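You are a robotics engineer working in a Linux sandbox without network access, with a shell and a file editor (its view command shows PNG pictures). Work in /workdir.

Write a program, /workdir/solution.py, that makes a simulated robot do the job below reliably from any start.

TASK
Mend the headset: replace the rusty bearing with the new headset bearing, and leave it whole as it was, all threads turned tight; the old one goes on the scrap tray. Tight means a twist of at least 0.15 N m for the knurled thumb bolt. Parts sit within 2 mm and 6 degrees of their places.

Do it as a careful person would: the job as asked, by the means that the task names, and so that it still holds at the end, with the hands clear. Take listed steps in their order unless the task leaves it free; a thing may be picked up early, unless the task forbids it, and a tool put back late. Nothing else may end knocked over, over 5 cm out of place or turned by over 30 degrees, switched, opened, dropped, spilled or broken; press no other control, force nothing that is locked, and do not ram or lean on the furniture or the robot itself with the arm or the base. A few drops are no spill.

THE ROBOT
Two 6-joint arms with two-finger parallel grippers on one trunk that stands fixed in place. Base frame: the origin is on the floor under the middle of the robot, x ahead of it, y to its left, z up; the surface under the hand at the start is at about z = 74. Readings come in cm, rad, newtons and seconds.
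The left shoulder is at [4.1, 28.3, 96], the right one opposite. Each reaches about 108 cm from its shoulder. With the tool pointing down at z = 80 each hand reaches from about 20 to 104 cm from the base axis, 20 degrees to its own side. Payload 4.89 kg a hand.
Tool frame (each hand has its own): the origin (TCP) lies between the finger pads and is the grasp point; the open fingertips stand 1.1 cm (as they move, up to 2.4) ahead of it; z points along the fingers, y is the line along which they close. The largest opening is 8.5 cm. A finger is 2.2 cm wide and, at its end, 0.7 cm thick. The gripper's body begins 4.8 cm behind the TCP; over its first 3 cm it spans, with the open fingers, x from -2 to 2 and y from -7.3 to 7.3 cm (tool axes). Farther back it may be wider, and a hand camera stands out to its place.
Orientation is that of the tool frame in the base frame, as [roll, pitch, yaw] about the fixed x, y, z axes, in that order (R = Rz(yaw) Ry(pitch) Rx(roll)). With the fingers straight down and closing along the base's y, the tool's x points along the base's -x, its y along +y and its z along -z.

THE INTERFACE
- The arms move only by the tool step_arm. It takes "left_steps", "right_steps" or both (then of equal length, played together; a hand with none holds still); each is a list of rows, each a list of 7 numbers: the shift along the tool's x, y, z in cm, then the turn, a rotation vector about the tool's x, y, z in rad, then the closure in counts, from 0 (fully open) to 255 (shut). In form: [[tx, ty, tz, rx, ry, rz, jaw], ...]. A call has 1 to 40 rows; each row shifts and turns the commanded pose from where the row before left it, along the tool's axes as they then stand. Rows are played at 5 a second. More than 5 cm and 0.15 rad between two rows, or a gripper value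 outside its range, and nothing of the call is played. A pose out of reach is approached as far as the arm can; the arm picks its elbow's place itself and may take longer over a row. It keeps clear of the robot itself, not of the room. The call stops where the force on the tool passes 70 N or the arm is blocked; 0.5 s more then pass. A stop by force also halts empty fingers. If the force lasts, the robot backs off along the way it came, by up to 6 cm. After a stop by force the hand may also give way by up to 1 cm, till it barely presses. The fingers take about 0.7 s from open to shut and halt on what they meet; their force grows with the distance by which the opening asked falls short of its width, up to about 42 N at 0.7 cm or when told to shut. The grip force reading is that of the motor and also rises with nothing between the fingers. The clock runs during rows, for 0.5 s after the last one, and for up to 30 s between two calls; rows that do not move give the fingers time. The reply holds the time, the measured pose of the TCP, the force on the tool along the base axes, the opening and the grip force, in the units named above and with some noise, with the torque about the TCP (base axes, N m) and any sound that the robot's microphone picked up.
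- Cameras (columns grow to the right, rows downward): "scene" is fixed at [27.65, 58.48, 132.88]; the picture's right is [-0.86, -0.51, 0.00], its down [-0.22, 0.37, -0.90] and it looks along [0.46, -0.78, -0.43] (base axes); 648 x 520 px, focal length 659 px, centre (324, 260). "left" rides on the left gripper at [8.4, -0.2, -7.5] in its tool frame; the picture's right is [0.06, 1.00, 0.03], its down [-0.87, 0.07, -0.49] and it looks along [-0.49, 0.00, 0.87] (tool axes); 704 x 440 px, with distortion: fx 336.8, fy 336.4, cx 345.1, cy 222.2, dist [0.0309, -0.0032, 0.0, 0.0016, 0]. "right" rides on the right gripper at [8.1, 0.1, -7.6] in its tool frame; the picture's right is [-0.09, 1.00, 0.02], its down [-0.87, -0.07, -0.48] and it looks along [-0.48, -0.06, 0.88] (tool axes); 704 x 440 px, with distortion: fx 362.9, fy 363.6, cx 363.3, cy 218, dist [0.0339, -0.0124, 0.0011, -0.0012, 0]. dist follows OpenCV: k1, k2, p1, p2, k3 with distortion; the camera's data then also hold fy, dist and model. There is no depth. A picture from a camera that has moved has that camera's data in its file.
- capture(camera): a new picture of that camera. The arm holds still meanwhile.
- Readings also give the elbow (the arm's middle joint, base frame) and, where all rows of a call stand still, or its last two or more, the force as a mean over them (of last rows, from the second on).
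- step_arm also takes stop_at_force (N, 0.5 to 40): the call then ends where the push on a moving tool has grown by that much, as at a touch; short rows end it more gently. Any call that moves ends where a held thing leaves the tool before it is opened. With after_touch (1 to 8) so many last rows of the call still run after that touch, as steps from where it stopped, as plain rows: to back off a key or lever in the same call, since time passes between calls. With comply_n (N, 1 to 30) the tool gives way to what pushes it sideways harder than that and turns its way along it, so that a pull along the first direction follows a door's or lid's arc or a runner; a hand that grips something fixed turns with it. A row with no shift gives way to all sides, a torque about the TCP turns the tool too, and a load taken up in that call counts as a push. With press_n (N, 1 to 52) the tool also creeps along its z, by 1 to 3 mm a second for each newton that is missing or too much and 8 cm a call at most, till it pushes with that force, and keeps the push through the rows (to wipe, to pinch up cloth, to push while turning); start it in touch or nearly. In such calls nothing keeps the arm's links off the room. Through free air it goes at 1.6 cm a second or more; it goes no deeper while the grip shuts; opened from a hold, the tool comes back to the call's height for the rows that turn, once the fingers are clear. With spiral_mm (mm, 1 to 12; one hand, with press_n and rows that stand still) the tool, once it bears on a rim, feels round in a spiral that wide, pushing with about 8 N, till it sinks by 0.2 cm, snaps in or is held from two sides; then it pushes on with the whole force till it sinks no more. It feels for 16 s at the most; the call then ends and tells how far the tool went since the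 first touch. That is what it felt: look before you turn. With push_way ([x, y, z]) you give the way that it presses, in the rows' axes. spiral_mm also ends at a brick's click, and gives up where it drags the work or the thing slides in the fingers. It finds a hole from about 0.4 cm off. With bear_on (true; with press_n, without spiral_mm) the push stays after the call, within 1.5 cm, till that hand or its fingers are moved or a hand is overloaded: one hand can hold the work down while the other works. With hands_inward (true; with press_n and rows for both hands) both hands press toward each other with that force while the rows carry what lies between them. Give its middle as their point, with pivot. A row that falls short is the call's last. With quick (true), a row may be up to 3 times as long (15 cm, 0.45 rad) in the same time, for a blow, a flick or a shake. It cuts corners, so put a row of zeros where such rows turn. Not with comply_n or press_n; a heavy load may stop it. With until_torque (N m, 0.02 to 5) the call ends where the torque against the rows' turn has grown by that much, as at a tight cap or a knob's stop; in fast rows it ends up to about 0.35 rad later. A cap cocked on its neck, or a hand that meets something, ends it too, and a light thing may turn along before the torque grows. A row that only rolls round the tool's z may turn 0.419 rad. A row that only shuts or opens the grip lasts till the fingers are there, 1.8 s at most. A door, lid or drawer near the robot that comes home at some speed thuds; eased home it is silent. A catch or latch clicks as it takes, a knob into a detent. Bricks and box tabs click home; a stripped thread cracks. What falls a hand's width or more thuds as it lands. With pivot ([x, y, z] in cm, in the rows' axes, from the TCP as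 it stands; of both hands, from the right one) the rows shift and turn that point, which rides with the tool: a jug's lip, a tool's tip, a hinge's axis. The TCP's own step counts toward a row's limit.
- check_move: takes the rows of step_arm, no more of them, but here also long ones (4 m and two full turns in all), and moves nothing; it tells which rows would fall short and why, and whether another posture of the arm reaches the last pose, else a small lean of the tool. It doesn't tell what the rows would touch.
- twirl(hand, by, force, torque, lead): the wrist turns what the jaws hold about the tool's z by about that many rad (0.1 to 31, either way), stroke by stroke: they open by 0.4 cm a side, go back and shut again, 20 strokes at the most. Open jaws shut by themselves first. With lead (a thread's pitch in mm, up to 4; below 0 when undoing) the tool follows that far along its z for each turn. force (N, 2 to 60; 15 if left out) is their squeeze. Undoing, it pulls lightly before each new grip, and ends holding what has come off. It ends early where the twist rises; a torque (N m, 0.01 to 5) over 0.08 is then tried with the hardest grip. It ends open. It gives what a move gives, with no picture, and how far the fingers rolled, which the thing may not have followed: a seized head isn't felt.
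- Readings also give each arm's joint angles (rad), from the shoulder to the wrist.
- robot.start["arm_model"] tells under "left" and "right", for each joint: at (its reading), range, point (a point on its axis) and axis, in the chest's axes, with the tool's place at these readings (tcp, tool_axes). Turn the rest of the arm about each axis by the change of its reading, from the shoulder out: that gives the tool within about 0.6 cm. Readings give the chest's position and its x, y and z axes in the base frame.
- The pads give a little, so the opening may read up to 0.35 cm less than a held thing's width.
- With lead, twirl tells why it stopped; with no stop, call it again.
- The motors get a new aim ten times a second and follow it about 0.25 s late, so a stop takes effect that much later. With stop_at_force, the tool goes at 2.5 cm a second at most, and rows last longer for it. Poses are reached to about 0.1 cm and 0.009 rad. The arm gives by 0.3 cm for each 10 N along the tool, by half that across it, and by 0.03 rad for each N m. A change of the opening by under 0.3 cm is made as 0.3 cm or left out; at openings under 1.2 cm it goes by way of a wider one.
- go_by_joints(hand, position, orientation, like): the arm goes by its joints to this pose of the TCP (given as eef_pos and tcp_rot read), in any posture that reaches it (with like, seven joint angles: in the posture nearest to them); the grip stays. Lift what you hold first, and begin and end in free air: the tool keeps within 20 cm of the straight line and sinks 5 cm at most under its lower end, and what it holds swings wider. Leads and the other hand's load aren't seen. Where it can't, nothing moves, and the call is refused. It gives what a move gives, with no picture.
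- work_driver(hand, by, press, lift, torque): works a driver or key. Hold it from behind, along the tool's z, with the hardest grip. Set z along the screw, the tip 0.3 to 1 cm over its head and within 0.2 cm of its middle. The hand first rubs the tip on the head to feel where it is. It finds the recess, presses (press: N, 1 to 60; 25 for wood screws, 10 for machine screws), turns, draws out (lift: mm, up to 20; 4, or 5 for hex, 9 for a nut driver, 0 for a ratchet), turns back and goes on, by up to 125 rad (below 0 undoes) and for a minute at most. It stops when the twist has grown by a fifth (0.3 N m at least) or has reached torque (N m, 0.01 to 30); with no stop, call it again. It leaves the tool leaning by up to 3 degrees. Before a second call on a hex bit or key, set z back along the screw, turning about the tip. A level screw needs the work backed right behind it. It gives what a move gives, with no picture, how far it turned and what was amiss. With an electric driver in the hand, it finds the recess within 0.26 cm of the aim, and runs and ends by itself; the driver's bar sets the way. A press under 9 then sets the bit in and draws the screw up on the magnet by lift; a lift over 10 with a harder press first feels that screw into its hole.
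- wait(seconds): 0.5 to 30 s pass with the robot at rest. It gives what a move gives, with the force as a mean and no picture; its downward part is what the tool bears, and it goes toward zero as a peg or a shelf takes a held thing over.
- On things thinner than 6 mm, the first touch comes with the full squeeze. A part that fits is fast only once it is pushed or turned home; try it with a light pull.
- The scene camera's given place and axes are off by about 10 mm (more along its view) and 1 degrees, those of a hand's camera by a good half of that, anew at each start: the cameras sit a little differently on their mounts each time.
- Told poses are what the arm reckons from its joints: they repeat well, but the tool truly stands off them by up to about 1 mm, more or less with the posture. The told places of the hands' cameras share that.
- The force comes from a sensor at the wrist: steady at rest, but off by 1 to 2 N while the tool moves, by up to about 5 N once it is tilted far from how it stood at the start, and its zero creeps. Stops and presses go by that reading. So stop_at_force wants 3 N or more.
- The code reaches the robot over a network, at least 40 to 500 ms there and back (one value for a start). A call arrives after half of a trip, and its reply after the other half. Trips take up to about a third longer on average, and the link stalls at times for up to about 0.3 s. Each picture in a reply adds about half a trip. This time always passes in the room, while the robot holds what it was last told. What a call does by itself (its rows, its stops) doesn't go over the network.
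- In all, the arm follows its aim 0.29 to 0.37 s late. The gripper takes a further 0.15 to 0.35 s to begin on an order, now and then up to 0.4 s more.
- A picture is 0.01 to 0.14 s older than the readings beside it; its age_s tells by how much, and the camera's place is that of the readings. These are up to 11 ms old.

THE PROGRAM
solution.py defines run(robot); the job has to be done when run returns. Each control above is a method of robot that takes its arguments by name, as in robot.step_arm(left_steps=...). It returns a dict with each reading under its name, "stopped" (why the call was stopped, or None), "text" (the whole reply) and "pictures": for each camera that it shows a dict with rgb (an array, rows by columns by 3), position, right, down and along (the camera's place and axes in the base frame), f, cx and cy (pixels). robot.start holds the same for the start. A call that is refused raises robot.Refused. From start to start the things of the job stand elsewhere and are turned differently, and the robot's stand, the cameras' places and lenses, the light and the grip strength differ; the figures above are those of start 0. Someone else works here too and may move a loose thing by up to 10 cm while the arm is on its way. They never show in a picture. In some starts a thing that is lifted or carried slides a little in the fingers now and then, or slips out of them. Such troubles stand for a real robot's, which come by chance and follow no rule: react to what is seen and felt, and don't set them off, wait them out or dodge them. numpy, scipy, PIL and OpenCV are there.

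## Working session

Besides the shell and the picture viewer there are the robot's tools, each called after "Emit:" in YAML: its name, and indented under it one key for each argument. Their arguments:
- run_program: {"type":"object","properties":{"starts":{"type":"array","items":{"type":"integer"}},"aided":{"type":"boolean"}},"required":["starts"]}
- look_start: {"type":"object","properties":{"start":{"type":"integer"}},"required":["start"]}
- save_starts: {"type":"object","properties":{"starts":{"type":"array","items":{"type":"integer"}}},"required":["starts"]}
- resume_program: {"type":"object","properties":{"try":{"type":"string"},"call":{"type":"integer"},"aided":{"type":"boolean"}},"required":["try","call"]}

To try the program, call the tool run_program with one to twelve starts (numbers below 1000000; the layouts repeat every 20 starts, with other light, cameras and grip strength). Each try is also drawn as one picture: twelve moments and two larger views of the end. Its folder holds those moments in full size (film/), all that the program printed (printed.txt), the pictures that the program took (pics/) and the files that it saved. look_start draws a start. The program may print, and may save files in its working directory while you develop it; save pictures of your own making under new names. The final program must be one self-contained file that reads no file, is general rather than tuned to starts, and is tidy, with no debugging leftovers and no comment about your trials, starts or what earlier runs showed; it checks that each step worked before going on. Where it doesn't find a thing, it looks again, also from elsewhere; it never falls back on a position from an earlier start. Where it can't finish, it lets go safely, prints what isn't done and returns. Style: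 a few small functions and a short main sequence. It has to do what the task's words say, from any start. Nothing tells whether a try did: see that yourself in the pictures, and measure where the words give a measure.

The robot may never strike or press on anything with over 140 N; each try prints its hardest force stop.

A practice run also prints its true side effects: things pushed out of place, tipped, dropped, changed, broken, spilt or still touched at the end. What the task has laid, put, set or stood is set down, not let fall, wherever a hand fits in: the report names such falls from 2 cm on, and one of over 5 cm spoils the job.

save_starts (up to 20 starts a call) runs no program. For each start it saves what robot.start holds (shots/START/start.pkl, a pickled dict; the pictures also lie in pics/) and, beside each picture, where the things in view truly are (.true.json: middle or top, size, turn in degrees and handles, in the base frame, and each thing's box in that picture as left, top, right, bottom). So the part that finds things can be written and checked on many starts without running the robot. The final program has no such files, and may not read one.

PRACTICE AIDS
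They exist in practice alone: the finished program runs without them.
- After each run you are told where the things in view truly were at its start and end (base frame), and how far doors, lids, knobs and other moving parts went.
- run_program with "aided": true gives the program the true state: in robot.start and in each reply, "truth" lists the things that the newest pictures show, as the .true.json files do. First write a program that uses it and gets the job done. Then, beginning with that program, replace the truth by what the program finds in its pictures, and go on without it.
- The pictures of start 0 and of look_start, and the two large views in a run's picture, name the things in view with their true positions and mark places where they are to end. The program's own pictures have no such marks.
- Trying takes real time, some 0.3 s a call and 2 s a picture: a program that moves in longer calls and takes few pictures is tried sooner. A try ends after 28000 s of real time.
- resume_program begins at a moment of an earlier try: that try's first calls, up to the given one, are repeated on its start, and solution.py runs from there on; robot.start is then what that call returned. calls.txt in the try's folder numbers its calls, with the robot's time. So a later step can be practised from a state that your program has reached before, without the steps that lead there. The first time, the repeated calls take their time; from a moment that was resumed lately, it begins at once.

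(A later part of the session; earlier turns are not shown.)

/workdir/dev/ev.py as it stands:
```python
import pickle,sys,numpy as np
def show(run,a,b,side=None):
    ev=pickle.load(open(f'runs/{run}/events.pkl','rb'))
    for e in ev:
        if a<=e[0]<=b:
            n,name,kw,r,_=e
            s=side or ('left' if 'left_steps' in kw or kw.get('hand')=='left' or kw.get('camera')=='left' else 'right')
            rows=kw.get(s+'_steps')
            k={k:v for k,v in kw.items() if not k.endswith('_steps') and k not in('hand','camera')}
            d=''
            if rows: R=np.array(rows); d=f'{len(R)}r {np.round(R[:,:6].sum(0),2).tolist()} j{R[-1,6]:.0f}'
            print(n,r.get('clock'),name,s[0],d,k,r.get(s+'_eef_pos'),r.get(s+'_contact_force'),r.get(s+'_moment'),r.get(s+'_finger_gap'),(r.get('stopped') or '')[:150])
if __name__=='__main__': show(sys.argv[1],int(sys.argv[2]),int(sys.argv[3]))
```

Emit:
run_program:
  starts: [160,161,162,164,165,172,174,176,178,179,190,191]
  aided: true

```text
start 160: the program ran to its end; ended at 1712 s after 521 calls; force stops 0; side effects: none; picture: runs/028_start160/film.png
truly, at the start (base frame, cm): headset bearing middle [82.9, 2.2, 76.5], turned 86.0 degrees; head tube middle [63.3, -5.4, 84.6], turned -105.0 degrees; bearing cover middle [62.9, -7.0, 89.5], turned -105.0 degrees; headset spacer middle [62.9, -7.0, 90.6], turned -105.0 degrees; handlebar stem middle [62.4, -9.1, 93.2], turned -105.0 degrees; top cap middle [62.9, -7.0, 95.1], turned -105.0 degrees; knurled thumb bolt middle [62.9, -7.0, 95.3], turned -105.0 degrees; scrap tray middle [95.1, 8.4, 75.4], turned -115.0 degrees
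truly, at the end (base frame, cm): headset bearing middle [82.9, 2.2, 76.5], turned 86.0 degrees; head tube middle [60.7, -25.6, 78.2], turned -74.0 degrees; bearing cover middle [50.0, 5.7, 75.8], turned -104.0 degrees; headset spacer middle [49.7, -1.8, 75.9], turned -105.0 degrees; handlebar stem middle [49.4, -12.3, 77.3], turned -104.0 degrees; top cap middle [62.8, -26.4, 75.9], turned -63.0 degrees; knurled thumb bolt middle [70.0, -24.0, 77.8], turned 77.0 degrees; rusty bearing middle [62.9, -7.0, 80.3], turned -105.0 degrees; scrap tray middle [95.1, 8.4, 75.4], turned -115.0 degrees
The headset is mended.

start 161: the program ran to its end; ended at 911 s after 192 calls; force stops 0; side effects: none; picture: runs/028_start161/film.png
truly, at the start (base frame, cm): headset bearing middle [74.0, -9.9, 77.0], turned 89.0 degrees; head tube middle [52.5, -21.7, 85.1], turned -77.0 degrees; bearing cover middle [52.8, -23.3, 90.0], turned -77.0 degrees; headset spacer middle [52.8, -23.3, 91.1], turned -77.0 degrees; handlebar stem middle [53.3, -25.4, 93.7], turned -77.0 degrees; top cap middle [52.8, -23.3, 95.6], turned -77.0 degrees; knurled thumb bolt middle [52.8, -23.3, 95.8], turned -77.0 degrees; scrap tray middle [95.2, -7.1, 76.0], turned -178.0 degrees
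truly, at the end (base frame, cm): headset bearing middle [74.0, -9.9, 77.0], turned 89.0 degrees; head tube middle [52.5, -21.7, 85.1], turned -77.0 degrees; bearing cover middle [52.8, -23.3, 90.1], turned -77.0 degrees; headset spacer middle [52.8, -23.3, 91.1], turned -77.0 degrees; handlebar stem middle [53.3, -25.4, 93.7], turned -77.0 degrees; top cap middle [52.8, -23.4, 95.7], turned -77.0 degrees; knurled thumb bolt middle [63.9, -54.6, 75.6], turned -29.0 degrees; scrap tray middle [95.2, -7.1, 76.0], turned -178.0 degrees; fork stand middle [52.8, -23.3, 85.7], turned -77.0 degrees; headset board middle [50.9, -25.0, 76.8], turned -94.0 degrees
The headset is not mended: the thumb bolt was not found. Not done: strip fork, <lambda>, <lambda>, <lambda>, <lambda>.

start 162: the program ran to its end; ended at 1171 s after 335 calls; force stops 0; side effects: short stem on the floor; picture: runs/028_start162/film.png
truly, at the start (base frame, cm): headset bearing middle [80.9, 5.5, 76.2], turned 95.0 degrees; head tube middle [64.5, -8.1, 84.3], turned -91.0 degrees; bearing cover middle [64.5, -9.8, 89.2], turned -91.0 degrees; headset spacer middle [64.5, -9.8, 90.3], turned -91.0 degrees; handlebar stem middle [64.5, -12.0, 92.9], turned -91.0 degrees; top cap middle [64.5, -9.8, 94.8], turned -91.0 degrees; knurled thumb bolt middle [64.5, -9.8, 95.0], turned -91.0 degrees; scrap tray middle [96.4, 9.8, 75.1], turned -161.0 degrees; fork stand middle [64.5, -9.8, 84.8], turned -91.0 degrees
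truly, at the end (base frame, cm): headset bearing middle [80.9, 5.5, 76.2], turned 95.0 degrees; head tube middle [55.9, -54.5, 76.0], turned -155.0 degrees; bearing cover middle [47.8, 3.9, 75.5], turned -91.0 degrees; headset spacer middle [48.2, -3.7, 75.6], turned -91.0 degrees; handlebar stem middle [45.6, 12.7, 1.8], turned -112.0 degrees; top cap middle [61.8, -26.3, 75.6], turned -91.0 degrees; knurled thumb bolt middle [70.5, -23.7, 77.5], turned 90.0 degrees; rusty bearing middle [64.5, -9.8, 80.0], turned -91.0 degrees; scrap tray middle [96.4, 9.8, 75.1], turned -161.0 degrees
The headset is mended.

start 164: the program ran to its end; ended at 1470 s after 360 calls; force stops 1, the hardest at 118 N; side effects: none; picture: runs/028_start164/film.png
truly, at the start (base frame, cm): headset bearing middle [72.0, 3.9, 76.9], turned 88.0 degrees; head tube middle [51.2, -9.0, 85.0], turned -109.0 degrees; bearing cover middle [50.7, -10.6, 89.9], turned -109.0 degrees; headset spacer middle [50.7, -10.6, 91.0], turned -109.0 degrees; handlebar stem middle [50.0, -12.6, 93.6], turned -109.0 degrees; top cap middle [50.7, -10.6, 95.5], turned -109.0 degrees; knurled thumb bolt middle [50.7, -10.6, 95.7], turned -109.0 degrees; scrap tray middle [85.4, 4.8, 75.9], turned -132.0 degrees; fork stand middle [50.7, -10.6, 85.6], turned -109.0 degrees
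truly, at the end (base frame, cm): headset bearing middle [72.0, 3.9, 76.9], turned 88.0 degrees; head tube middle [44.4, -26.2, 78.1], turned -160.0 degrees; bearing cover middle [39.5, 7.0, 76.2], turned -109.0 degrees; headset spacer middle [38.3, -0.5, 76.4], turned -109.0 degrees; handlebar stem middle [44.8, -8.9, 79.2], turned -92.0 degrees; top cap middle [48.1, -25.6, 76.4], turned -136.0 degrees; knurled thumb bolt middle [55.9, -24.9, 78.3], turned -109.0 degrees; rusty bearing middle [50.7, -10.5, 80.7], turned -109.0 degrees; scrap tray middle [85.4, 4.8, 75.9], turned -132.0 degrees; yellow cycling jersey middle [56.0, -66.5, 78.1], its own corners (two of the hem, then the upper outer ends) [[58.3, -72.6, 74.7], [53.7, -67.4, 74.7], [57.4, -55.9, 74.7], [60.0, -64.2, 74.7]], the middle of its top edge [58.2, -65.0, 82.2], 17% lying open
The headset is mended.

start 165: the program ran to its end; ended at 1248 s after 357 calls; force stops 0; side effects: short stem on the floor; picture: runs/028_start165/film.png
truly, at the start (base frame, cm): headset bearing middle [76.9, 3.6, 76.9], turned 87.0 degrees; head tube middle [56.7, -5.8, 85.0], turned -79.0 degrees; bearing cover middle [57.0, -7.5, 89.9], turned -79.0 degrees; headset spacer middle [57.0, -7.5, 91.0], turned -79.0 degrees; handlebar stem middle [57.4, -9.6, 93.6], turned -79.0 degrees; top cap middle [57.0, -7.5, 95.5], turned -79.0 degrees; knurled thumb bolt middle [57.0, -7.5, 95.7], turned -79.0 degrees; scrap tray middle [88.4, 8.1, 75.9], turned 150.0 degrees; fork stand middle [57.0, -7.5, 85.6], turned -79.0 degrees
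truly, at the end (base frame, cm): headset bearing middle [76.9, 3.6, 76.9], turned 87.0 degrees; head tube middle [49.5, -19.7, 77.9], turned -180.0 degrees; bearing cover middle [44.7, 5.6, 76.2], turned -79.0 degrees; headset spacer middle [43.7, -1.8, 76.4], turned -79.0 degrees; handlebar stem middle [52.4, 21.8, 2.5], turned 78.0 degrees; top cap middle [53.2, -26.5, 76.3], turned -93.0 degrees; knurled thumb bolt middle [62.2, -25.6, 78.3], turned -73.0 degrees; rusty bearing middle [57.0, -7.5, 80.7], turned -79.0 degrees; scrap tray middle [88.4, 8.1, 75.9], turned 150.0 degrees; yellow cycling jersey middle [59.7, -66.5, 78.1], its own corners (two of the hem, then the upper outer ends) [[61.9, -72.6, 74.7], [57.4, -67.4, 74.7], [61.3, -56.0, 74.7], [63.8, -64.3, 74.7]], the middle of its top edge [62.0, -65.1, 82.2], 17% lying open
The headset is mended.

start 172: the program ran to its end; ended at 826 s after 197 calls; force stops 0; side effects: none; picture: runs/028_start172/film.png
truly, at the start (base frame, cm): headset bearing middle [74.3, 8.4, 76.4], turned 94.0 degrees; head tube middle [55.6, -4.2, 84.4], turned -93.0 degrees; bearing cover middle [55.5, -5.9, 89.4], turned -93.0 degrees; headset spacer middle [55.5, -5.9, 90.4], turned -93.0 degrees; handlebar stem middle [55.4, -8.0, 93.0], turned -93.0 degrees; top cap middle [55.5, -5.9, 95.0], turned -93.0 degrees; knurled thumb bolt middle [55.5, -5.9, 95.1], turned -93.0 degrees; scrap tray middle [77.7, -1.5, 75.3], turned -88.0 degrees
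truly, at the end (base frame, cm): headset bearing middle [74.3, 8.4, 76.4], turned 94.0 degrees; head tube middle [45.2, -21.7, 81.1], turned -93.0 degrees; bearing cover middle [42.4, 6.3, 75.6], turned -93.0 degrees; headset spacer middle [42.3, -1.0, 75.8], turned -93.0 degrees; handlebar stem middle [42.8, -14.4, 77.2], turned -70.0 degrees; top cap middle [54.7, -24.5, 75.7], turned -93.0 degrees; knurled thumb bolt middle [63.5, -22.4, 77.7], turned -93.0 degrees; rusty bearing middle [55.6, -5.9, 80.1], turned -93.0 degrees; scrap tray middle [77.7, -1.5, 75.3], turned -88.0 degrees; yellow cycling jersey middle [65.5, -63.3, 77.5], its own corners (two of the hem, then the upper outer ends) [[68.3, -69.1, 74.1], [63.3, -64.4, 74.1], [65.8, -52.6, 74.1], [69.2, -60.6, 74.1]], the middle of its top edge [67.5, -61.5, 81.7], 17% lying open
The headset is mended.

start 174: the program ran to its end; ended at 1113 s after 377 calls; force stops 0; side effects: none; picture: runs/028_start174/film.png
truly, at the start (base frame, cm): headset bearing middle [74.4, -12.6, 75.8], turned 85.0 degrees; head tube middle [54.4, -22.6, 83.9], turned -104.0 degrees; bearing cover middle [54.0, -24.2, 88.8], turned -104.0 degrees; headset spacer middle [54.0, -24.2, 89.9], turned -104.0 degrees; handlebar stem middle [53.5, -26.3, 92.5], turned -104.0 degrees; top cap middle [54.0, -24.2, 94.4], turned -104.0 degrees; knurled thumb bolt middle [54.0, -24.2, 94.6], turned -104.0 degrees; scrap tray middle [89.5, -9.0, 74.7], turned 28.0 degrees
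truly, at the end (base frame, cm): headset bearing middle [74.4, -12.6, 75.8], turned 85.0 degrees; head tube middle [43.7, -34.5, 76.8], turned -116.0 degrees; bearing cover middle [42.5, -8.3, 75.1], turned -104.0 degrees; headset spacer middle [41.4, -15.8, 75.2], turned -104.0 degrees; handlebar stem middle [40.1, -26.2, 76.6], turned -106.0 degrees; top cap middle [50.3, -40.6, 75.2], turned -104.0 degrees; knurled thumb bolt middle [59.4, -39.9, 77.1], turned -101.0 degrees; rusty bearing middle [54.0, -24.2, 79.6], turned -104.0 degrees; scrap tray middle [89.5, -9.0, 74.7], turned 28.0 degrees; fork stand middle [54.0, -24.2, 84.4], turned -104.0 degrees
The headset is mended.

start 176: the program ran to its end; ended at 1745 s after 702 calls; force stops 0; side effects: short stem on the floor; picture: runs/028_start176/film.png
truly, at the start (base frame, cm): headset bearing middle [76.6, 7.8, 75.8], turned 92.0 degrees; head tube middle [58.3, -6.2, 83.9], turned -103.0 degrees; bearing cover middle [57.9, -7.8, 88.8], turned -103.0 degrees; headset spacer middle [57.9, -7.8, 89.8], turned -103.0 degrees; handlebar stem middle [57.5, -9.9, 92.4], turned -103.0 degrees; top cap middle [57.9, -7.8, 94.4], turned -103.0 degrees; knurled thumb bolt middle [57.9, -7.8, 94.5], turned -103.0 degrees; scrap tray middle [89.7, 7.3, 74.7], turned 125.0 degrees
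truly, at the end (base frame, cm): headset bearing middle [76.6, 7.8, 75.8], turned 92.0 degrees; head tube middle [69.2, 37.7, 75.6], turned -170.0 degrees; bearing cover middle [44.5, 7.3, 75.1], turned -102.0 degrees; headset spacer middle [44.1, -0.3, 75.2], turned -97.0 degrees; handlebar stem middle [40.0, -21.0, 1.4], turned -29.0 degrees; top cap middle [55.1, -24.2, 75.2], turned -102.0 degrees; knurled thumb bolt middle [64.1, -22.7, 77.1], turned -103.0 degrees; rusty bearing middle [58.0, -7.8, 79.6], turned -102.0 degrees; scrap tray middle [89.7, 7.3, 74.7], turned 125.0 degrees; yellow cycling jersey middle [65.0, -63.5, 76.9], its own corners (two of the hem, then the upper outer ends) [[67.7, -69.4, 73.5], [62.8, -64.5, 73.5], [65.8, -52.9, 73.5], [68.9, -60.9, 73.5]], the middle of its top edge [67.1, -61.8, 81.1], 17% lying open
The headset is mended.

start 178: the program ran to its end; ended at 404 s after 95 calls; force stops 0; side effects: none; picture: runs/028_start178/film.png
truly, at the start (base frame, cm): headset bearing middle [79.2, 7.6, 75.4], turned 85.0 degrees; head tube middle [59.0, -4.3, 83.5], turned -88.0 degrees; bearing cover middle [59.0, -6.0, 88.5], turned -88.0 degrees; headset spacer middle [59.0, -6.0, 89.5], turned -88.0 degrees; handlebar stem middle [59.1, -8.1, 92.1], turned -88.0 degrees; top cap middle [59.0, -6.0, 94.1], turned -88.0 degrees; knurled thumb bolt middle [59.0, -6.0, 94.2], turned -88.0 degrees; scrap tray middle [76.8, 24.6, 74.4], turned -95.0 degrees
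truly, at the end (base frame, cm): headset bearing middle [79.2, 7.6, 75.4], turned 85.0 degrees; head tube middle [59.0, -4.3, 83.5], turned -88.0 degrees; bearing cover middle [59.0, -6.0, 88.5], turned -88.0 degrees; headset spacer middle [59.0, -6.0, 89.5], turned -88.0 degrees; handlebar stem middle [59.1, -8.1, 92.1], turned -88.0 degrees; top cap middle [59.0, -6.0, 94.1], turned -88.0 degrees; knurled thumb bolt middle [80.7, -17.8, 75.1], turned -91.0 degrees; scrap tray middle [76.8, 24.6, 74.4], turned -95.0 degrees; fork stand middle [59.0, -6.0, 84.1], turned -88.0 degrees; headset board middle [55.8, -4.7, 75.2], turned -90.0 degrees; headset leaflet middle [97.3, -33.6, 86.4], turned -84.0 degrees
The headset is not mended: the right hand cannot rise. Not done: strip fork, <lambda>, <lambda>, <lambda>, <lambda>.

start 179: the program ran to its end; ended at 1568 s after 486 calls; force stops 0; side effects: none; picture: runs/028_start179/film.png
truly, at the start (base frame, cm): headset bearing middle [69.8, -14.2, 77.1], turned 84.0 degrees; head tube middle [50.6, -20.1, 85.2], turned -87.0 degrees; bearing cover middle [50.7, -21.7, 90.2], turned -87.0 degrees; headset spacer middle [50.7, -21.7, 91.2], turned -87.0 degrees; handlebar stem middle [50.8, -23.9, 93.8], turned -87.0 degrees; top cap middle [50.7, -21.7, 95.8], turned -87.0 degrees; knurled thumb bolt middle [50.7, -21.7, 95.9], turned -87.0 degrees; scrap tray middle [86.7, -8.0, 76.1], turned 117.0 degrees; fork stand middle [50.7, -21.7, 85.8], turned -87.0 degrees
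truly, at the end (base frame, cm): headset bearing middle [69.8, -14.2, 77.1], turned 84.0 degrees; head tube middle [39.2, -31.0, 79.9], turned -129.0 degrees; bearing cover middle [38.7, -8.1, 76.4], turned -87.0 degrees; headset spacer middle [37.1, -15.3, 76.6], turned -87.0 degrees; handlebar stem middle [35.7, -25.7, 78.0], turned -86.0 degrees; top cap middle [43.9, -40.9, 76.5], turned -83.0 degrees; knurled thumb bolt middle [52.9, -40.8, 78.5], turned -124.0 degrees; rusty bearing middle [50.7, -21.8, 80.9], turned -87.0 degrees; scrap tray middle [86.7, -8.0, 76.1], turned 117.0 degrees; fork stand middle [50.7, -21.7, 85.8], turned -87.0 degrees; headset board middle [47.8, -23.6, 76.9], turned -100.0 degrees
The headset is mended.

start 190: the program ran to its end; ended at 1633 s after 437 calls; force stops 0; side effects: none; picture: runs/028_start190/film.png
truly, at the start (base frame, cm): headset bearing middle [87.7, 0.6, 76.6], turned 88.0 degrees; head tube middle [69.6, -9.2, 84.6], turned -74.0 degrees; bearing cover middle [70.0, -10.8, 89.6], turned -74.0 degrees; headset spacer middle [70.0, -10.8, 90.6], turned -74.0 degrees; handlebar stem middle [70.6, -12.8, 93.2], turned -74.0 degrees; top cap middle [70.0, -10.8, 95.2], turned -74.0 degrees; knurled thumb bolt middle [70.0, -10.8, 95.3], turned -74.0 degrees; scrap tray middle [98.4, 9.7, 75.5], turned 92.0 degrees
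truly, at the end (base frame, cm): headset bearing middle [87.7, 0.6, 76.6], turned 88.0 degrees; head tube middle [55.6, -23.0, 77.5], turned -84.0 degrees; bearing cover middle [55.1, 1.1, 75.8], turned -73.0 degrees; headset spacer middle [54.6, -6.4, 76.0], turned -73.0 degrees; handlebar stem middle [64.2, -4.5, 78.3], turned -103.0 degrees; top cap middle [66.0, -30.3, 75.9], turned -74.0 degrees; knurled thumb bolt middle [75.0, -28.6, 77.9], turned -74.0 degrees; rusty bearing middle [70.1, -10.8, 80.3], turned -74.0 degrees; scrap tray middle [98.4, 9.7, 75.5], turned 92.0 degrees
The headset is mended.

start 191: the program ran to its end; ended at 136 s after 55 calls; force stops 0; side effects: none; picture: runs/028_start191/film.png
truly, at the start (base frame, cm): headset bearing middle [82.1, 10.8, 75.7], turned 97.0 degrees; head tube middle [65.0, -6.7, 83.8], turned -66.0 degrees; bearing cover middle [65.7, -8.3, 88.7], turned -66.0 degrees; headset spacer middle [65.7, -8.3, 89.8], turned -66.0 degrees; handlebar stem middle [66.6, -10.2, 92.4], turned -66.0 degrees; top cap middle [65.7, -8.3, 94.3], turned -66.0 degrees; knurled thumb bolt middle [65.7, -8.3, 94.5], turned -66.0 degrees; scrap tray middle [91.3, 11.9, 74.6], turned 116.0 degrees
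truly, at the end (base frame, cm): headset bearing middle [82.1, 10.8, 75.7], turned 97.0 degrees; head tube middle [65.0, -6.7, 83.8], turned -66.0 degrees; bearing cover middle [65.7, -8.3, 88.7], turned -66.0 degrees; headset spacer middle [65.7, -8.2, 89.8], turned -66.0 degrees; handlebar stem middle [66.6, -10.2, 92.4], turned -67.0 degrees; top cap middle [65.7, -8.3, 94.3], turned -67.0 degrees; knurled thumb bolt middle [65.7, -8.3, 94.5], turned -66.0 degrees; scrap tray middle [91.3, 11.9, 74.6], turned 116.0 degrees
The headset is not mended: the holder for the thumb bolt was not found. Not done: look around, undo bolt, strip fork, <lambda>, <lambda>, <lambda>, <lambda>.
```

```bash
cd /workdir; for s in 191 178 161; do echo == $s; cut -c1-330 runs/028_start$s/log.txt | head -32; done; echo; grep -h "holder\| board" runs/023_start191/log.txt runs/025_start211/log.txt | cut -c1-200
```

```text
== 191
16 balance [1.01 0.98 1.  ]
16 survey [-0.55  0.    0.86 -0.37  0.45 -0.04] [ 65.75  -8.35  74.44 -66.36] 0.72
16 board [  69.69  -11.67   74.44 -173.61] 0.60
20 see 2.50 bolt holder [ 53.   -19.09  77.44 -66.36   0.  ] [ 50.24 -20.22  74.44 -66.36   0.21] 
23 see 24 bolt holder [ 42.5  -19.26  77.44 -66.36   1.  ] 
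27 see 2.50 bolt holder [ 40.79 -21.14  77.44 -66.36   0.35] [ 38.92 -19.07  73.24 -66.36   0.52] 
30 see 24 bolt holder [ 71.06 -18.74  77.44 -66.36   0.67] [ 70.77 -19.27  74.44 -66.36   0.65] 
33 NEED the way down is not free
37 NEED the way down is not free
40 see 24 bolt holder [ 36.27 -19.3   77.44 -66.36   0.96] 
44 see 2.50 bolt holder [ 35.71 -21.36  77.44 -66.36   0.42] [ 41.9  -15.45  73.24 -66.36   0.54] 
47 see 24 bolt holder [ 72.03 -21.15  77.44 -66.36   1.  ] 
51 see 2.50 bolt holder [ 72.15 -21.14  77.44 -66.36   1.  ] 
51 NEED the holder for the thumb bolt was not found
== 178
16 balance [0.97 1.   1.03]
16 survey [-0.64 -0.45  0.68 -0.43  0.33 -0.34] [ 59.06  -6.    74.21 -87.94] 0.76
16 board [ 55.89  -4.8   74.21 -89.69] 0.88
20 see 2.50 bolt holder [ 63.9  -20.79  77.21 -87.94   1.  ] 
35 balance [1. 1. 1.]
35 survey [-0.17 -0.67  1.15 -0.01 -0.32  0.32] [ 59.1   -6.04  74.26 -87.9 ] 0.75
42 twirl None -13.96 6 T[59.0,-6.0,94.4] y-8 t0
47 twirl None -12.57 5 T[59.0,-6.0,94.6] y-9 t0
52 twirl None -12.57 5 T[59.1,-6.0,94.8] y-9 t0
53 hold thumb bolt [ 0.06 -0.01  5.17] 2.52
58 TROUBLE the thumb bolt slipped out of the hand T[66.2,-16.8,75.6] y-92 t92
62 see 2.50 thumb bolt [ 63.25 -18.64  74.21 -87.94   0.1 ] [ 68.59 -17.95  74.21 -87.94   0.17] [ 64.38 -16.25  74.49 -14.05  71.     0.68] [ 64.27 -16.8   75.46  -3.14  90.     0.68] [ 67.31 -16.46  78.21 -87.94 180.     0.31] T[66.2,-16.8,75.6] y-92 t92
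70 grip thumb bolt [-106.  -43.] [-0.01  0.03  0.14]
71 hold thumb bolt [ 2.02 -0.01  5.04] 2.60
72 TROUBLE the thumb bolt was not gripped T[66.2,-16.6,75.6] y-96 t92
77 see 2.50 thumb bolt [ 64.95 -14.57  74.21 -87.94   0.15] [ 68.63 -19.34  74.21 -87.94   0.04] [ 64.38 -15.54  74.49 -24.19  71.     0.51] [ 64.27 -16.3   75.46  -9.42  90.     0.66] [ 67.25 -16.1   78.21 -87.94 180.     0.22] T[66.2,-16.6,75.6] y-96 t92
85 grip thumb bolt [-101.  -51.] [0.02 0.06 0.28]
86 hold thumb bolt [ 2.34 -0.01  4.81] 2.47
87 NEED the thumb bolt is not held straight
87 TROUBLE the thumb bolt is not held straight T[66.2,-16.7,77.0] y-98 t92
89 NEED the right hand cannot rise
89 TROUBLE the right hand cannot rise T[66.0,-16.6,99.1] y-98 t92
93 NEED the right hand cannot rise
== 161
16 balance [0.93 1.   1.08]
16 survey [-0.28 -0.62  0.81 -0.56  0.01  0.43] [ 52.92 -23.39  75.88 -77.18] 0.70
16 board [ 51.06 -25.05  75.88 -93.78] 0.81
20 see 2.50 bolt holder [ 57.86 -41.67  78.88 -77.18   0.9 ] 
35 balance [1. 1. 1.]
35 survey [-0.94 -0.05  0.74  0.23 -0.27 -0.03] [ 52.83 -23.37  75.79 -77.38] 0.75
42 twirl None -13.46 6 T[52.8,-23.3,96.0] y-25 t0
47 twirl None -12.57 5 T[52.8,-23.3,96.2] y-25 t0
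52 twirl it has come off its thread and is still held -12.57 5 T[52.8,-23.4,96.8] y-25 t1
53 hold thumb bolt [ 0.01 -0.02  5.27] 2.52
58 TROUBLE the thumb bolt slipped out of the hand T[63.9,-54.6,75.6] y-29 t71
62 see 2.50 thumb bolt [ 57.33 -36.26  75.88 -77.18   0.  ] [ 62.26 -30.17  74.68 -77.18   0.  ] [ 58.26 -32.71  76.16  50.4   71.     0.06] [  54.54  -30.61   77.13 -170.1    90.      0.47] [ 60.63 -41.48  79.88 -77.18 180.     0.22] T[63.9,-54.6,75.6] y-29 t71
65 see 24 thumb bolt [ 46.85 -20.36  75.88 -77.18   0.5 ] [ 47.3  -20.98  77.16 -77.18   0.52] [  49.15  -19.31   77.44 -165.82   71.      0.69] [ 44.65 -18.61  77.13  17.91  90.     0.82] [ 46.3  -20.3   81.16 -77.18 180.     0.51] T[63.9,-54.6,75.6] y-29 t71
69 see 2.50 thumb bolt [ 45.4  -20.21  75.88 -77.18   0.21] [ 47.69 -22.62  77.16 -77.18   0.03] [ 51.14 -23.48  77.44  87.76  71.     0.19] [ 49.65 -24.46  78.41 -36.28  90.     0.12] [ 45.91 -18.7   78.68 -77.18 180.     0.  ] T[63.9,-54.6,75.6] y-29 t71
74 see 2.50 thumb bolt [ 46.73 -20.78  75.88 -77.18   0.  ] [ 46.52 -15.32  74.68 -77.18   0.  ] [ 51.16 -25.04  77.44 -42.02  71.     0.34] [  45.22  -22.06   77.13 -257.12   90.      0.53] [ 48.07 -15.55  79.88 -77.18 180.     0.13] T[63.9,-54.6,75.6] y-29 t71
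79 see 2.50 thumb bolt [ 46.35 -23.39  75.88 -77.18   0.  ] [ 48.8  -20.5   77.16 -77.18   0.19] [  48.16  -19.3    77.44 -163.69   71.      0.24] [ 45.27 -22.51  77.13  85.31  90.     0.39] [ 51.85 -25.97  81.16 -77.18 180.     0.07] T[63.9,-54.6,75.6] y-29 t71
84 see 2.50 thumb bolt [ 47.46 -21.25  75.88 -77.18   0.  ] [ 47.98 -15.05  74.68 -77.18   0.  ] [ 49.17 -24.37  77.44 -10.32  71.     0.27] [ 50.55 -25.28  78.41 -21.06  90.     0.1 ] [ 47.25 -18.07  78.68 -77.18 180.     0.  ] T[63.9,-54.6,75.6] y-29 t71
87 see 24 thumb bolt [ 57.87 -17.5   75.88 -77.18   0.4 ] [ 58.1  -18.02  77.16 -77.18   0.38] [ 60.54 -25.92  76.16 -71.23  71.     0.53] [ 60.56 -25.72  77.13 -77.24  90.     0.32] [ 46.51 -10.03  79.88 -77.18 180.     0.36] T[63.9,-54.6,75.6] y-29 t71
91 see 2.50 thumb bolt [ 58.4  -26.16  75.88 -77.18   0.1 ] [ 59.32 -19.92  75.88 -77.18   0.23] [  60.96  -28.64   76.16 -269.29   71.      0.32] [ 60.64 -24.71  77.13 -77.45  90.     0.37] [ 59.77 -27.75  78.68 -77.18 180.     0.  ] T[63.9,-54.6,75.6] y-29 t71
94 see 24 thumb bolt [ 58.77 -28.37  75.88 -77.18   0.47] [ 58.25 -28.6   77.16 -77.18   0.5 ] [  76.58   -7.47   74.96 -144.6    71.      0.72] [  77.02   -7.91   75.93 -156.53   90.      0.72] [ 73.96 -10.2   78.68 -77.18 180.     0.54] T[63.9,-54.6,75.6] y-29 t71
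98 see 2.50 thumb bolt [ 78.17  -6.23  75.88 -77.18   0.  ] [ 79.22  -3.82  74.68 -77.18   0.  ] [  74.48   -2.36   74.96 -139.8    71.      0.05] [ 75.17  -8.31  75.93 -77.21  90.     0.3 ] [ 73.11  -3.65  78.68 -77.18 180.     0.02] T[63.9,-54.6,75.6] y-29 t71
103 see 2.50 thumb bolt [ 74.17  -5.06  75.88 -77.18   0.  ] [ 79.21  -3.59  74.68 -77.18   0.  ] [  74.85   -2.45   74.96 -163.09   71.      0.12] [  75.     -3.78   75.93 -189.98   90.      0.05] [ 71.44  -3.43  78.68 -77.18 180.     0.17] T[63.9,-54.6,75.6] y-29 t71
108 see 2.50 thumb bolt [ 75.76  -8.35  75.88 -77.18   0.19] [ 70.83  -9.47  74.68 -77.18   0.2 ] [  72.59   -6.5    74.96 -255.12   71.      0.28] [  72.6    -6.99   75.93 -250.83   90.      0.24] [ 71.67  -4.15  78.68 -77.18 180.     0.04] T[63.9,-54.6,75.6] y-29 t71
111 see 24 thumb bolt [ 59.6  -29.95  75.88 -77.18   0.42] [ 78.88 -36.95  74.68 -77.18   0.5 ] [  82.23  -38.37   74.96 -244.09   71.      0.62] [  81.41  -38.82   75.93 -262.13   90.      0.62] [ 73.78 -10.6   78.68 -77.18 180.     0.61] T[63.9,-54.6,75.6] y-29 t71
115 see 2.50 thumb bolt [ 82.42 -39.28  75.88 -77.18   0.27] [ 82.19 -38.85  74.68 -77.18   0.27] [ 87.16 -35.56  74.96  63.95  71.     0.23] [ 77.65 -37.    75.93  -4.59  90.     0.25] [ 87.97 -33.34  78.68 -77.18 180.     0.28] T[63.9,-54.6,75.6] y-29 t71
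120 see 2.50 thumb bolt [ 82.24 -39.42  75.88 -77.18   0.4 ] [ 82.46 -38.59  74.68 -77.18   0.27] [  82.85  -32.77   74.96 -103.62   71.      0.21] [ 77.32 -34.72  75.93  57.46  90.     0.11] [ 78.97 -33.38  78.68 -77.18 180.     0.04] T[63.9,-54.6,75.6] y-29 t71
125 see 2.50 thumb bolt [ 71.17  -9.4   75.88 -77.18   0.06] [ 70.77 -10.95  74.68 -77.18   0.25] [ 72.4  -10.36  74.96 -29.28  71.     0.35] [  69.69   -7.72   75.93 -249.38   90.      0.2 ] [ 68.57  -4.86  78.68 -77.18 180.     0.13] T[63.9,-54.6,75.6] y-29 t71
128 see 24 thumb bolt [ 46.89 -19.33  75.88 -77.18   0.57] [ 47.34 -19.5   77.16 -77.18   0.67] [ 44.54 -17.99  76.16 -50.93  71.     0.82] [ 44.89 -18.03  77.13 -60.77  90.     0.83] [ 46.49 -19.74  81.16 -77.18 180.     0.59] T[63.9,-54.6,75.6] y-29 t71
132 see 2.50 thumb bolt [ 45.46 -20.14  75.88 -77.18   0.25] [ 45.68 -19.61  74.68 -77.18   0.  ] [ 51.37 -16.36  76.16 -84.45  71.     0.17] [ 50.03 -18.52  78.41 -50.57  90.     0.27] [ 45.31 -19.7   81.16 -77.18 180.     0.24] T[63.9,-54.6,75.6] y-29 t71
137 see 2.50 thumb bolt [ 42.33 -16.83  75.88 -77.18   0.  ] [ 45.62 -19.62  74.68 -77.18   0.  ] [ 50.78 -18.63  77.44 -73.63  71.     0.28] [ 50.52 -23.37  78.41  73.92  90.     0.23] [ 45.26 -19.66  81.16 -77.18 180.     0.22] T[63.9,-54.6,75.6] y-29 t71
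142 see 2.50 thumb bolt [ 47.14 -21.63  75.88 -77.18   0.02] [ 45.47 -24.23  75.88 -77.18   0.21] [ 50.65 -25.09  77.44 -26.36  71.     0.21] [ 44.41 -18.53  77.13 -77.08  90.     0.35] [ 50.82 -18.42  81.16 -77.18 180.     0.22] T[63.9,-54.6,75.6] y-29 t71
147 see 2.50 thumb bolt [ 47.27 -21.68  75.88 -77.18   0.  ] [ 47.24 -22.96  74.68 -77.18   0.  ] [ 50.2  -24.61  77.44 -10.14  71.     0.53] [ 49.82 -25.3   78.41   4.15  90.     0.65] [ 51.04 -18.35  81.16 -77.18 180.     0.29] T[63.9,-54.6,75.6] y-29 t71

16 board [ 62.46  -6.    74.42 -83.62] 0.73
20 see 2.50 bolt holder [ 72.15 -21.17  77.42 -66.44   1.  ] 
16 board [ 62.46  -6.07  75.45 -83.69] 0.86
20 see 2.50 bolt holder [ 72.14 -21.1   78.45 -66.58   1.  ] 
```

```bash
cd /workdir; python3 dev/ev.py 028_start178 50 95 | cut -c1-260; grep -H "OUTCOME\|LAID\|DROP" runs/028_*/log.txt | cut -c15-200 | sed 's/.log.txt//'
```

```text
50 241.5 step_arm r 1r [0.0, -0.01, 0.21, 0.0, 0.0, 0.0] j136 {'stop_at_force': 6} [59.05, -6.0, 97.91] [0.0, 0.0, -0.5] [0.02, 0.02, 0.02] 4.03 
51 242.5 step_arm r 1r [0.01, -0.0, 0.2, 0.0, 0.0, 0.0] j136 {'stop_at_force': 6} [59.05, -5.97, 97.7] [0.0, 0.5, -0.3] [-0.05, 0.02, 0.02] 4.03 
52 308.9 twirl r  {'by': -25, 'force': 30, 'lead': -1.0} [58.98, -5.99, 97.92] [-0.1, 0.4, -0.2] [-0.04, 0.0, 0.03] 3.8 
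53 310.7 step_arm r 3r [0.0, 0.0, 0.0, 0.0, 0.0, 0.0] j255 {} [58.98, -5.99, 97.93] [0.0, 0.2, -0.3] [-0.01, 0.01, 0.04] 2.52 
54 314.1 step_arm r 13r [0.01, 0.0, -2.5, 0.0, 0.0, 0.0] j255 {'stop_at_force': 18} [58.98, -5.99, 100.39] [0.0, 0.2, -1.3] [-0.02, 0.01, 0.0] 2.52 
55 None check_move r 2r [7.02, 13.86, 20.47, -0.0, -0.01, 1.39] j255 {} None None None None 
56 315.3 step_arm r 1r [0.01, 0.0, -1.47, 0.0, 0.0, 0.0] j255 {} [58.96, -6.01, 101.84] [-0.1, 0.2, -1.0] [-0.03, -0.01, 0.01] 2.52 
57 317.7 step_arm r 11r [12.73, 6.57, 0.02, -0.0, -0.01, 1.39] j255 {} [63.32, -18.86, 101.98] [-0.1, 0.5, -0.5] [-0.09, 0.02, -0.01] 0.0 stopped in row 9 (right hand): the held thing left the tool; the commanded pose is now the measured one
58 320.0 step_arm r 3r [0.0, 0.0, 0.0, 0.0, 0.0, 0.0] j139 {} [63.33, -18.9, 101.98] [0.1, 0.5, -0.4] [-0.08, 0.04, 0.01] 3.87 
59 None check_move r 2r [0.01, 0.0, 17.67, -0.0, 0.0, 0.17] j139 {} None None None None 
60 321.5 step_arm r 3r [0.03, -0.0, 2.27, -0.0, 0.0, 0.17] j139 {} [63.34, -18.88, 99.74] [0.0, 0.3, -0.4] [-0.01, 0.0, 0.04] 3.87 
61 328.5 step_arm r 6r [0.01, -0.0, 14.92, 0.0, -0.0, 0.0] j139 {'stop_at_force': 8} [63.36, -18.85, 84.88] [0.0, 0.0, -0.2] [0.02, 0.0, 0.03] 3.87 
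62 None capture r  {} None None None None 
63 334.5 step_arm r 3r [0.0, 0.0, 0.0, 0.0, 0.0, 0.0] j139 {} [63.35, -18.85, 84.88] [0.3, 0.1, -0.2] [0.01, 0.04, 0.02] 3.87 
64 None check_move r 2r [-17.0, -5.79, 2.11, -0.69, 0.52, 1.75] j139 {} None None None None 
65 337.4 step_arm r 10r [0.0, 0.02, -14.85, 0.0, 0.0, 0.0] j139 {} [63.33, -18.85, 99.6] [0.2, 0.2, -0.8] [-0.03, 0.07, -0.02] 3.87 
66 341.2 step_arm r 15r [-3.92, -2.45, -2.13, -0.69, 0.52, 1.75] j139 {} [69.09, -17.45, 99.71] [-1.7, 1.2, -0.9] [-0.07, -0.05, 0.05] 3.87 
67 343.5 step_arm r 7r [-12.39, 0.02, 13.3, 0.0, 0.0, -0.0] j139 {} [69.12, -17.43, 81.52] [-1.5, 1.4, -0.5] [-0.1, -0.05, 0.07] 3.87 
68 346.3 step_arm r 10r [-3.13, -0.0, 3.36, 0.0, -0.0, -0.0] j139 {'stop_at_force': 6} [69.11, -17.41, 76.89] [-1.3, 1.4, -0.6] [-0.11, -0.03, 0.08] 3.87 
69 347.2 step_arm r 1r [-0.12, -0.01, 0.12, 0.0, -0.0, -0.0] j139 {'stop_at_force': 6} [69.11, -17.41, 76.74] [-1.5, 1.0, -0.9] [-0.05, -0.03, 0.04] 3.87 
70 348.2 step_arm r 1r [-0.14, -0.01, 0.14, 0.0, -0.0, -0.0] j139 {'stop_at_force': 6} [69.11, -17.41, 76.68] [-2.2, 1.0, 3.7] [-0.02, -0.01, 0.03] 3.87 
71 350.4 step_arm r 3r [0.0, 0.0, 0.0, 0.0, 0.0, 0.0] j255 {} [69.17, -17.42, 76.78] [0.1, 0.3, 5.5] [-0.07, 0.04, 0.08] 2.6 
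72 352.7 step_arm r 3r [0.0, 0.0, 0.0, 0.0, 0.0, 0.0] j139 {} [69.17, -17.42, 76.78] [-1.7, 1.2, -0.6] [-0.06, -0.06, 0.05] 3.85 
73 None check_move r 2r [24.45, -0.7, 1.11, 0.39, -0.76, -1.88] j139 {} None None None None 
74 356.7 step_arm r 15r [15.71, 0.0, -16.76, 0.0, 0.0, 0.0] j139 {} [69.0, -17.44, 99.61] [-1.6, 0.8, -1.0] [-0.01, -0.04, -0.01] 3.85 
75 360.7 step_arm r 16r [2.64, 2.59, 1.66, 0.38, -0.76, -1.88] j139 {} [64.34, -17.02, 99.59] [-1.4, 1.0, -0.2] [-0.11, -0.19, -0.07] 3.85 
76 367.7 step_arm r 6r [5.1, -0.01, 14.07, -0.0, -0.0, 0.0] j139 {'stop_at_force': 8} [64.34, -17.02, 84.67] [-1.6, 0.8, 0.0] [-0.12, -0.22, -0.06] 3.85 
77 None capture r  {} None None None None 
78 373.5 step_arm r 3r [0.0, 0.0, 0.0, 0.0, 0.0, 0.0] j139 {} [64.34, -17.01, 84.68] [-1.7, 0.8, 0.2] [-0.13, -0.24, -0.08] 3.85 
79 None check_move r 2r [-23.1, -4.99, 0.51, -0.49, 0.89, 1.79] j139 {} None None None None 
80 376.4 step_arm r 10r [-5.18, 0.02, -14.11, 0.0, 0.0, 0.0] j139 {} [64.33, -16.94, 99.69] [-1.7, 1.1, -0.3] [-0.16, -0.21, -0.08] 3.85 
81 380.4 step_arm r 16r [-2.49, -3.08, -1.86, -0.49, 0.88, 1.79] j139 {} [69.3, -17.1, 99.67] [-1.4, 1.0, -1.1] [-0.02, 0.04, 0.05] 3.85 
82 382.6 step_arm r 7r [-14.29, 0.0, 11.55, -0.0, 0.0, -0.0] j139 {} [69.36, -17.07, 81.3] [-1.3, 1.0, -0.8] [-0.03, 0.01, 0.08] 3.85 
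83 385.5 step_arm r 10r [-3.57, -0.03, 2.89, -0.0, 0.0, -0.0] j139 {'stop_at_force': 6} [69.36, -17.08, 76.7] [-1.2, 1.5, -0.9] [-0.09, 0.0, 0.11] 3.85 
84 386.5 step_arm r 1r [-0.15, -0.03, 0.12, -0.0, 0.0, -0.0] j139 {'stop_at_force': 6} [69.38, -17.06, 76.58] [-1.6, 1.1, 2.3] [-0.08, 0.01, 0.05] 3.87 
85 387.7 step_arm r 1r [-0.18, -0.05, 0.15, 0.0, -0.0, 0.0] j139 {'stop_at_force': 6} [69.38, -17.09, 76.59] [-1.4, 1.6, 0.5] [-0.02, -0.03, 0.06] 3.85 stopped in row 1 (right hand): the force on the tool changed by as much as was asked; the commanded pose now
86 389.6 step_arm r 3r [0.0, 0.0, 0.0, 0.0, 0.0, 0.0] j255 {} [69.41, -17.14, 76.65] [-1.2, -0.7, 1.8] [-0.11, 0.0, 0.08] 2.47 
87 391.6 step_arm r 6r [1.17, 0.01, -0.94, 0.0, 0.0, 0.0] j255 {'stop_at_force': 22} [69.44, -17.16, 78.05] [-1.3, 1.3, -1.6] [-0.06, 0.0, 0.06] 2.47 
88 None check_move r 2r [32.2, -5.51, 5.3, 0.21, -1.1, -1.9] j255 {} None None None None 
89 395.5 step_arm r 15r [18.55, 0.12, -14.96, 0.0, 0.0, 0.0] j255 {} [69.22, -17.15, 100.2] [-0.9, 1.4, -1.7] [-0.04, 0.08, 0.09] 2.47 
90 397.6 step_arm l 3r [0.0, 0.0, 0.0, 0.0, 0.0, 0.0] j75 {} [41.98, 29.99, 111.88] [0.3, 0.0, 0.7] [0.01, 0.04, -0.01] 6.11 
91 398.8 step_arm l 2r [-0.02, 0.0, -0.09, -0.0, -0.0, 0.0] j75 {} [41.98, 30.0, 112.01] [0.3, 0.2, 0.5] [-0.03, 0.03, 0.01] 6.11 
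92 None check_move r 2r [14.82, -5.65, 19.01, 0.21, -1.1, -1.9] j255 {} None None None None 
93 400.1 step_arm r 2r [1.34, 0.01, -1.08, 0.0, 0.0, 0.0] j255 {} [69.07, -17.16, 101.03] [-1.1, 1.2, -1.8] [-0.03, 0.03, 0.07] 2.47 
94 402.2 step_arm r 17r [-20.72, -0.23, 17.02, 0.0, 0.0, 0.0] j255 {'stop_at_force': 6} [68.96, -17.16, 97.37] [-1.4, 1.2, -1.0] [-0.05, 0.01, 0.08] 0.0 stopped in row 3 (right hand): the held thing left the tool; the commanded pose is now the measured one
95 404.2 step_arm r 3r [0.0, 0.0, 0.0, 0.0, 0.0, 0.0] j139 {} [68.96, -17.16, 97.36] [-1.4, 1.3, -0.9] [-0.07, 0.01, 0.09] 3.87 
160:141 LAID stem T[46.7,-14.7,77.3] y-121 t90
160:190 OUTCOME laid stem OK [  49.87  -10.32   75.21 -104.92] T[49.3,-12.5,77.3] y-105 t0
160:217 DROP stem 9.94 T[55.5,-20.1,77.3] y169 t0
160:242 OUTCOME dropped stem OK [  49.87  -10.32   75.21 -104.92] T[49.3,-12.5,77.3] y-105 t0
160:258 DROP stem 8.41 T[50.1,-8.9,77.3] y-105 t0
160:283 OUTCOME dropped stem OK [  49.87  -10.32   75.21 -104.92] T[49.4,-12.3,77.3] y-104 t0
160:358 LAID head tube T[56.7,-26.7,77.5] y-171 t90
160:413 OUTCOME laid head tube OK [  51.58  -25.8    75.21 -104.92] T[52.0,-24.3,79.8] y-104 t0
160:428 DROP head tube 14.14 T[51.5,-26.0,79.8] y-106 t0
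160:450 OUTCOME dropped head tube OK [  51.58  -25.8    75.21 -104.92] T[52.0,-24.3,79.8] y-104 t0
160:465 DROP head tube 18.02 T[60.7,-25.6,78.2] y-74 t90
160:517 OUTCOME dropped head tube FAILED the head tube was not found [  51.58  -25.8    75.21 -104.92] T[60.7,-25.6,78.2] y-74 t90
162:124 LAID stem T[49.7,-9.2,77.0] y-160 t90
162:180 OUTCOME laid stem OK [ 49.17 -12.19  74.99 -90.93] T[49.1,-14.4,77.0] y-92 t180
162:196 DROP stem 28.97 T[45.6,12.7,1.8] y-112 t0
162:233 OUTCOME dropped stem FAILED the stem was not found [ 49.17 -12.19  74.99 -90.93] T[45.6,12.7,1.8] y-112 t0
162:309 LAID head tube T[48.5,-28.3,77.1] y-25 t90
162:330 OUTCOME laid head tube FAILED there is no room for the hand at the head tube [ 52.41 -27.42  74.99 -90.93] T[63.3,-11.8,101.2] y19 t70
164:121 LAID stem T[45.0,8.7,77.7] y-61 t90
164:164 OUTCOME laid stem OK [  37.43   -8.95   75.71 -108.67] T[36.8,-11.0,77.8] y-108 t180
164:180 DROP stem 28.85 T[44.8,-8.9,79.2] y-92 t180
164:222 OUTCOME dropped stem FAILED the stem was not found [  37.43   -8.95   75.71 -108.67] T[44.8,-8.9,79.2] y-92 t180
164:304 LAID head tube T[44.4,-26.2,78.1] y-160 t90
164:356 OUTCOME laid head tube FAILED the head tube was not found [  37.34  -24.52   75.71 -108.67] T[44.4,-26.2,78.1] y-160 t90
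165:127 LAID stem T[45.1,-19.7,77.7] y-24 t90
165:175 OUTCOME laid stem OK [ 43.07 -10.25  75.77 -78.48] T[43.6,-12.4,77.8] y-78 t180
165:191 DROP stem 19.74 T[52.4,21.8,2.5] y78 t90
165:243 OUTCOME dropped stem FAILED the stem was not found [ 43.07 -10.25  75.77 -78.48] T[52.4,21.8,2.5] y78 t90
165:327 LAID head tube T[49.5,-19.7,77.9] y-180 t90
165:353 OUTCOME laid head tube FAILED there is no room for the hand at the head tube [ 43.56 -25.82  75.77 -78.48] T[49.5,-19.7,77.9] y-180 t90
174:133 LAID stem T[38.0,-27.2,76.6] y-114 t90
174:182 OUTCOME laid stem OK [  40.67  -24.28   74.57 -103.98] T[40.2,-26.4,76.6] y-104 t0
174:198 DROP stem 9.06 T[40.4,-24.3,76.6] y-119 t0
174:220 OUTCOME dropped stem OK [  40.67  -24.28   74.57 -103.98] T[40.3,-26.2,76.6] y-104 t0
174:236 DROP stem 23.39 T[43.7,-22.0,76.6] y-105 t0
174:261 OUTCOME dropped stem OK [  40.67  -24.28   74.57 -103.98] T[40.2,-26.3,76.6] y-104 t0
174:347 LAID head tube T[43.7,-34.5,76.8] y-116 t90
174:373 OUTCOME laid head tube FAILED there is no room for the hand at the head tube [  40.86  -39.85   74.57 -103.98] T[43.7,-34.5,76.8] y-116 t90
176:134 LAID stem T[47.4,-0.8,76.6] y-11 t0
176:177 OUTCOME laid stem OK [  44.03   -8.8    74.53 -102.46] T[43.7,-10.9,76.6] y-101 t0
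176:193 DROP stem 5.81 T[45.2,-7.3,76.6] y-103 t0
176:218 OUTCOME dropped stem OK [  44.03   -8.8    74.53 -102.46] T[43.7,-10.9,76.6] y-102 t0
176:234 DROP stem 10.48 T[40.0,-21.0,1.4] y-29 t0
176:266 OUTCOME dropped stem FAILED the stem was not found [  44.03   -8.8    74.53 -102.46] T[40.0,-21.0,1.4] y-29 t0
176:341 LAID head tube T[42.3,-18.2,76.7] y-89 t90
176:698 OUTCOME laid head tube FAILED the head tube is out of reach [  45.6   -24.3    74.53 -102.46] T[69.2,37.7,75.6] y-170 t90
179:124 LAID stem T[34.7,-34.7,78.0] y-174 t90
179:175 OUTCOME laid stem OK [ 35.59 -23.65  75.93 -86.59] T[35.5,-25.9,78.0] y-91 t180
179:191 DROP stem 8.74 T[35.5,-19.0,78.0] y-87 t180
179:265 OUTCOME dropped stem OK [ 35.59 -23.65  75.93 -86.59] T[35.7,-25.8,78.0] y-88 t0
179:281 DROP stem 29.32 T[39.3,-19.8,78.0] y-85 t90
179:354 OUTCOME dropped stem OK [ 35.59 -23.65  75.93 -86.59] T[35.7,-25.8,78.0] y-86 t180
179:440 LAID head tube T[39.2,-31.0,79.9] y-129 t55
179:482 OUTCOME laid head tube FAILED the head tube was not found [ 34.49 -39.18  75.93 -86.59] T[39.2,-31.0,79.9] y-129 t55
190:124 LAID stem T[57.0,-15.1,77.4] y-25 t90
190:185 OUTCOME laid stem OK [ 54.77 -15.06  75.36 -74.07] T[55.5,-17.0,77.4] y-73 t180
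190:201 DROP stem 26.90 T[64.2,-4.5,78.3] y-103 t13
190:278 OUTCOME dropped stem FAILED the stem was not found [ 54.77 -15.06  75.36 -74.07] T[64.2,-4.5,78.3] y-103 t13
190:353 LAID head tube T[55.6,-23.0,77.5] y-84 t90
190:433 OUTCOME laid head tube FAILED the head tube is out of reach [ 56.51 -30.53  75.36 -74.07] T[55.6,-23.0,77.5] y-84 t90
```

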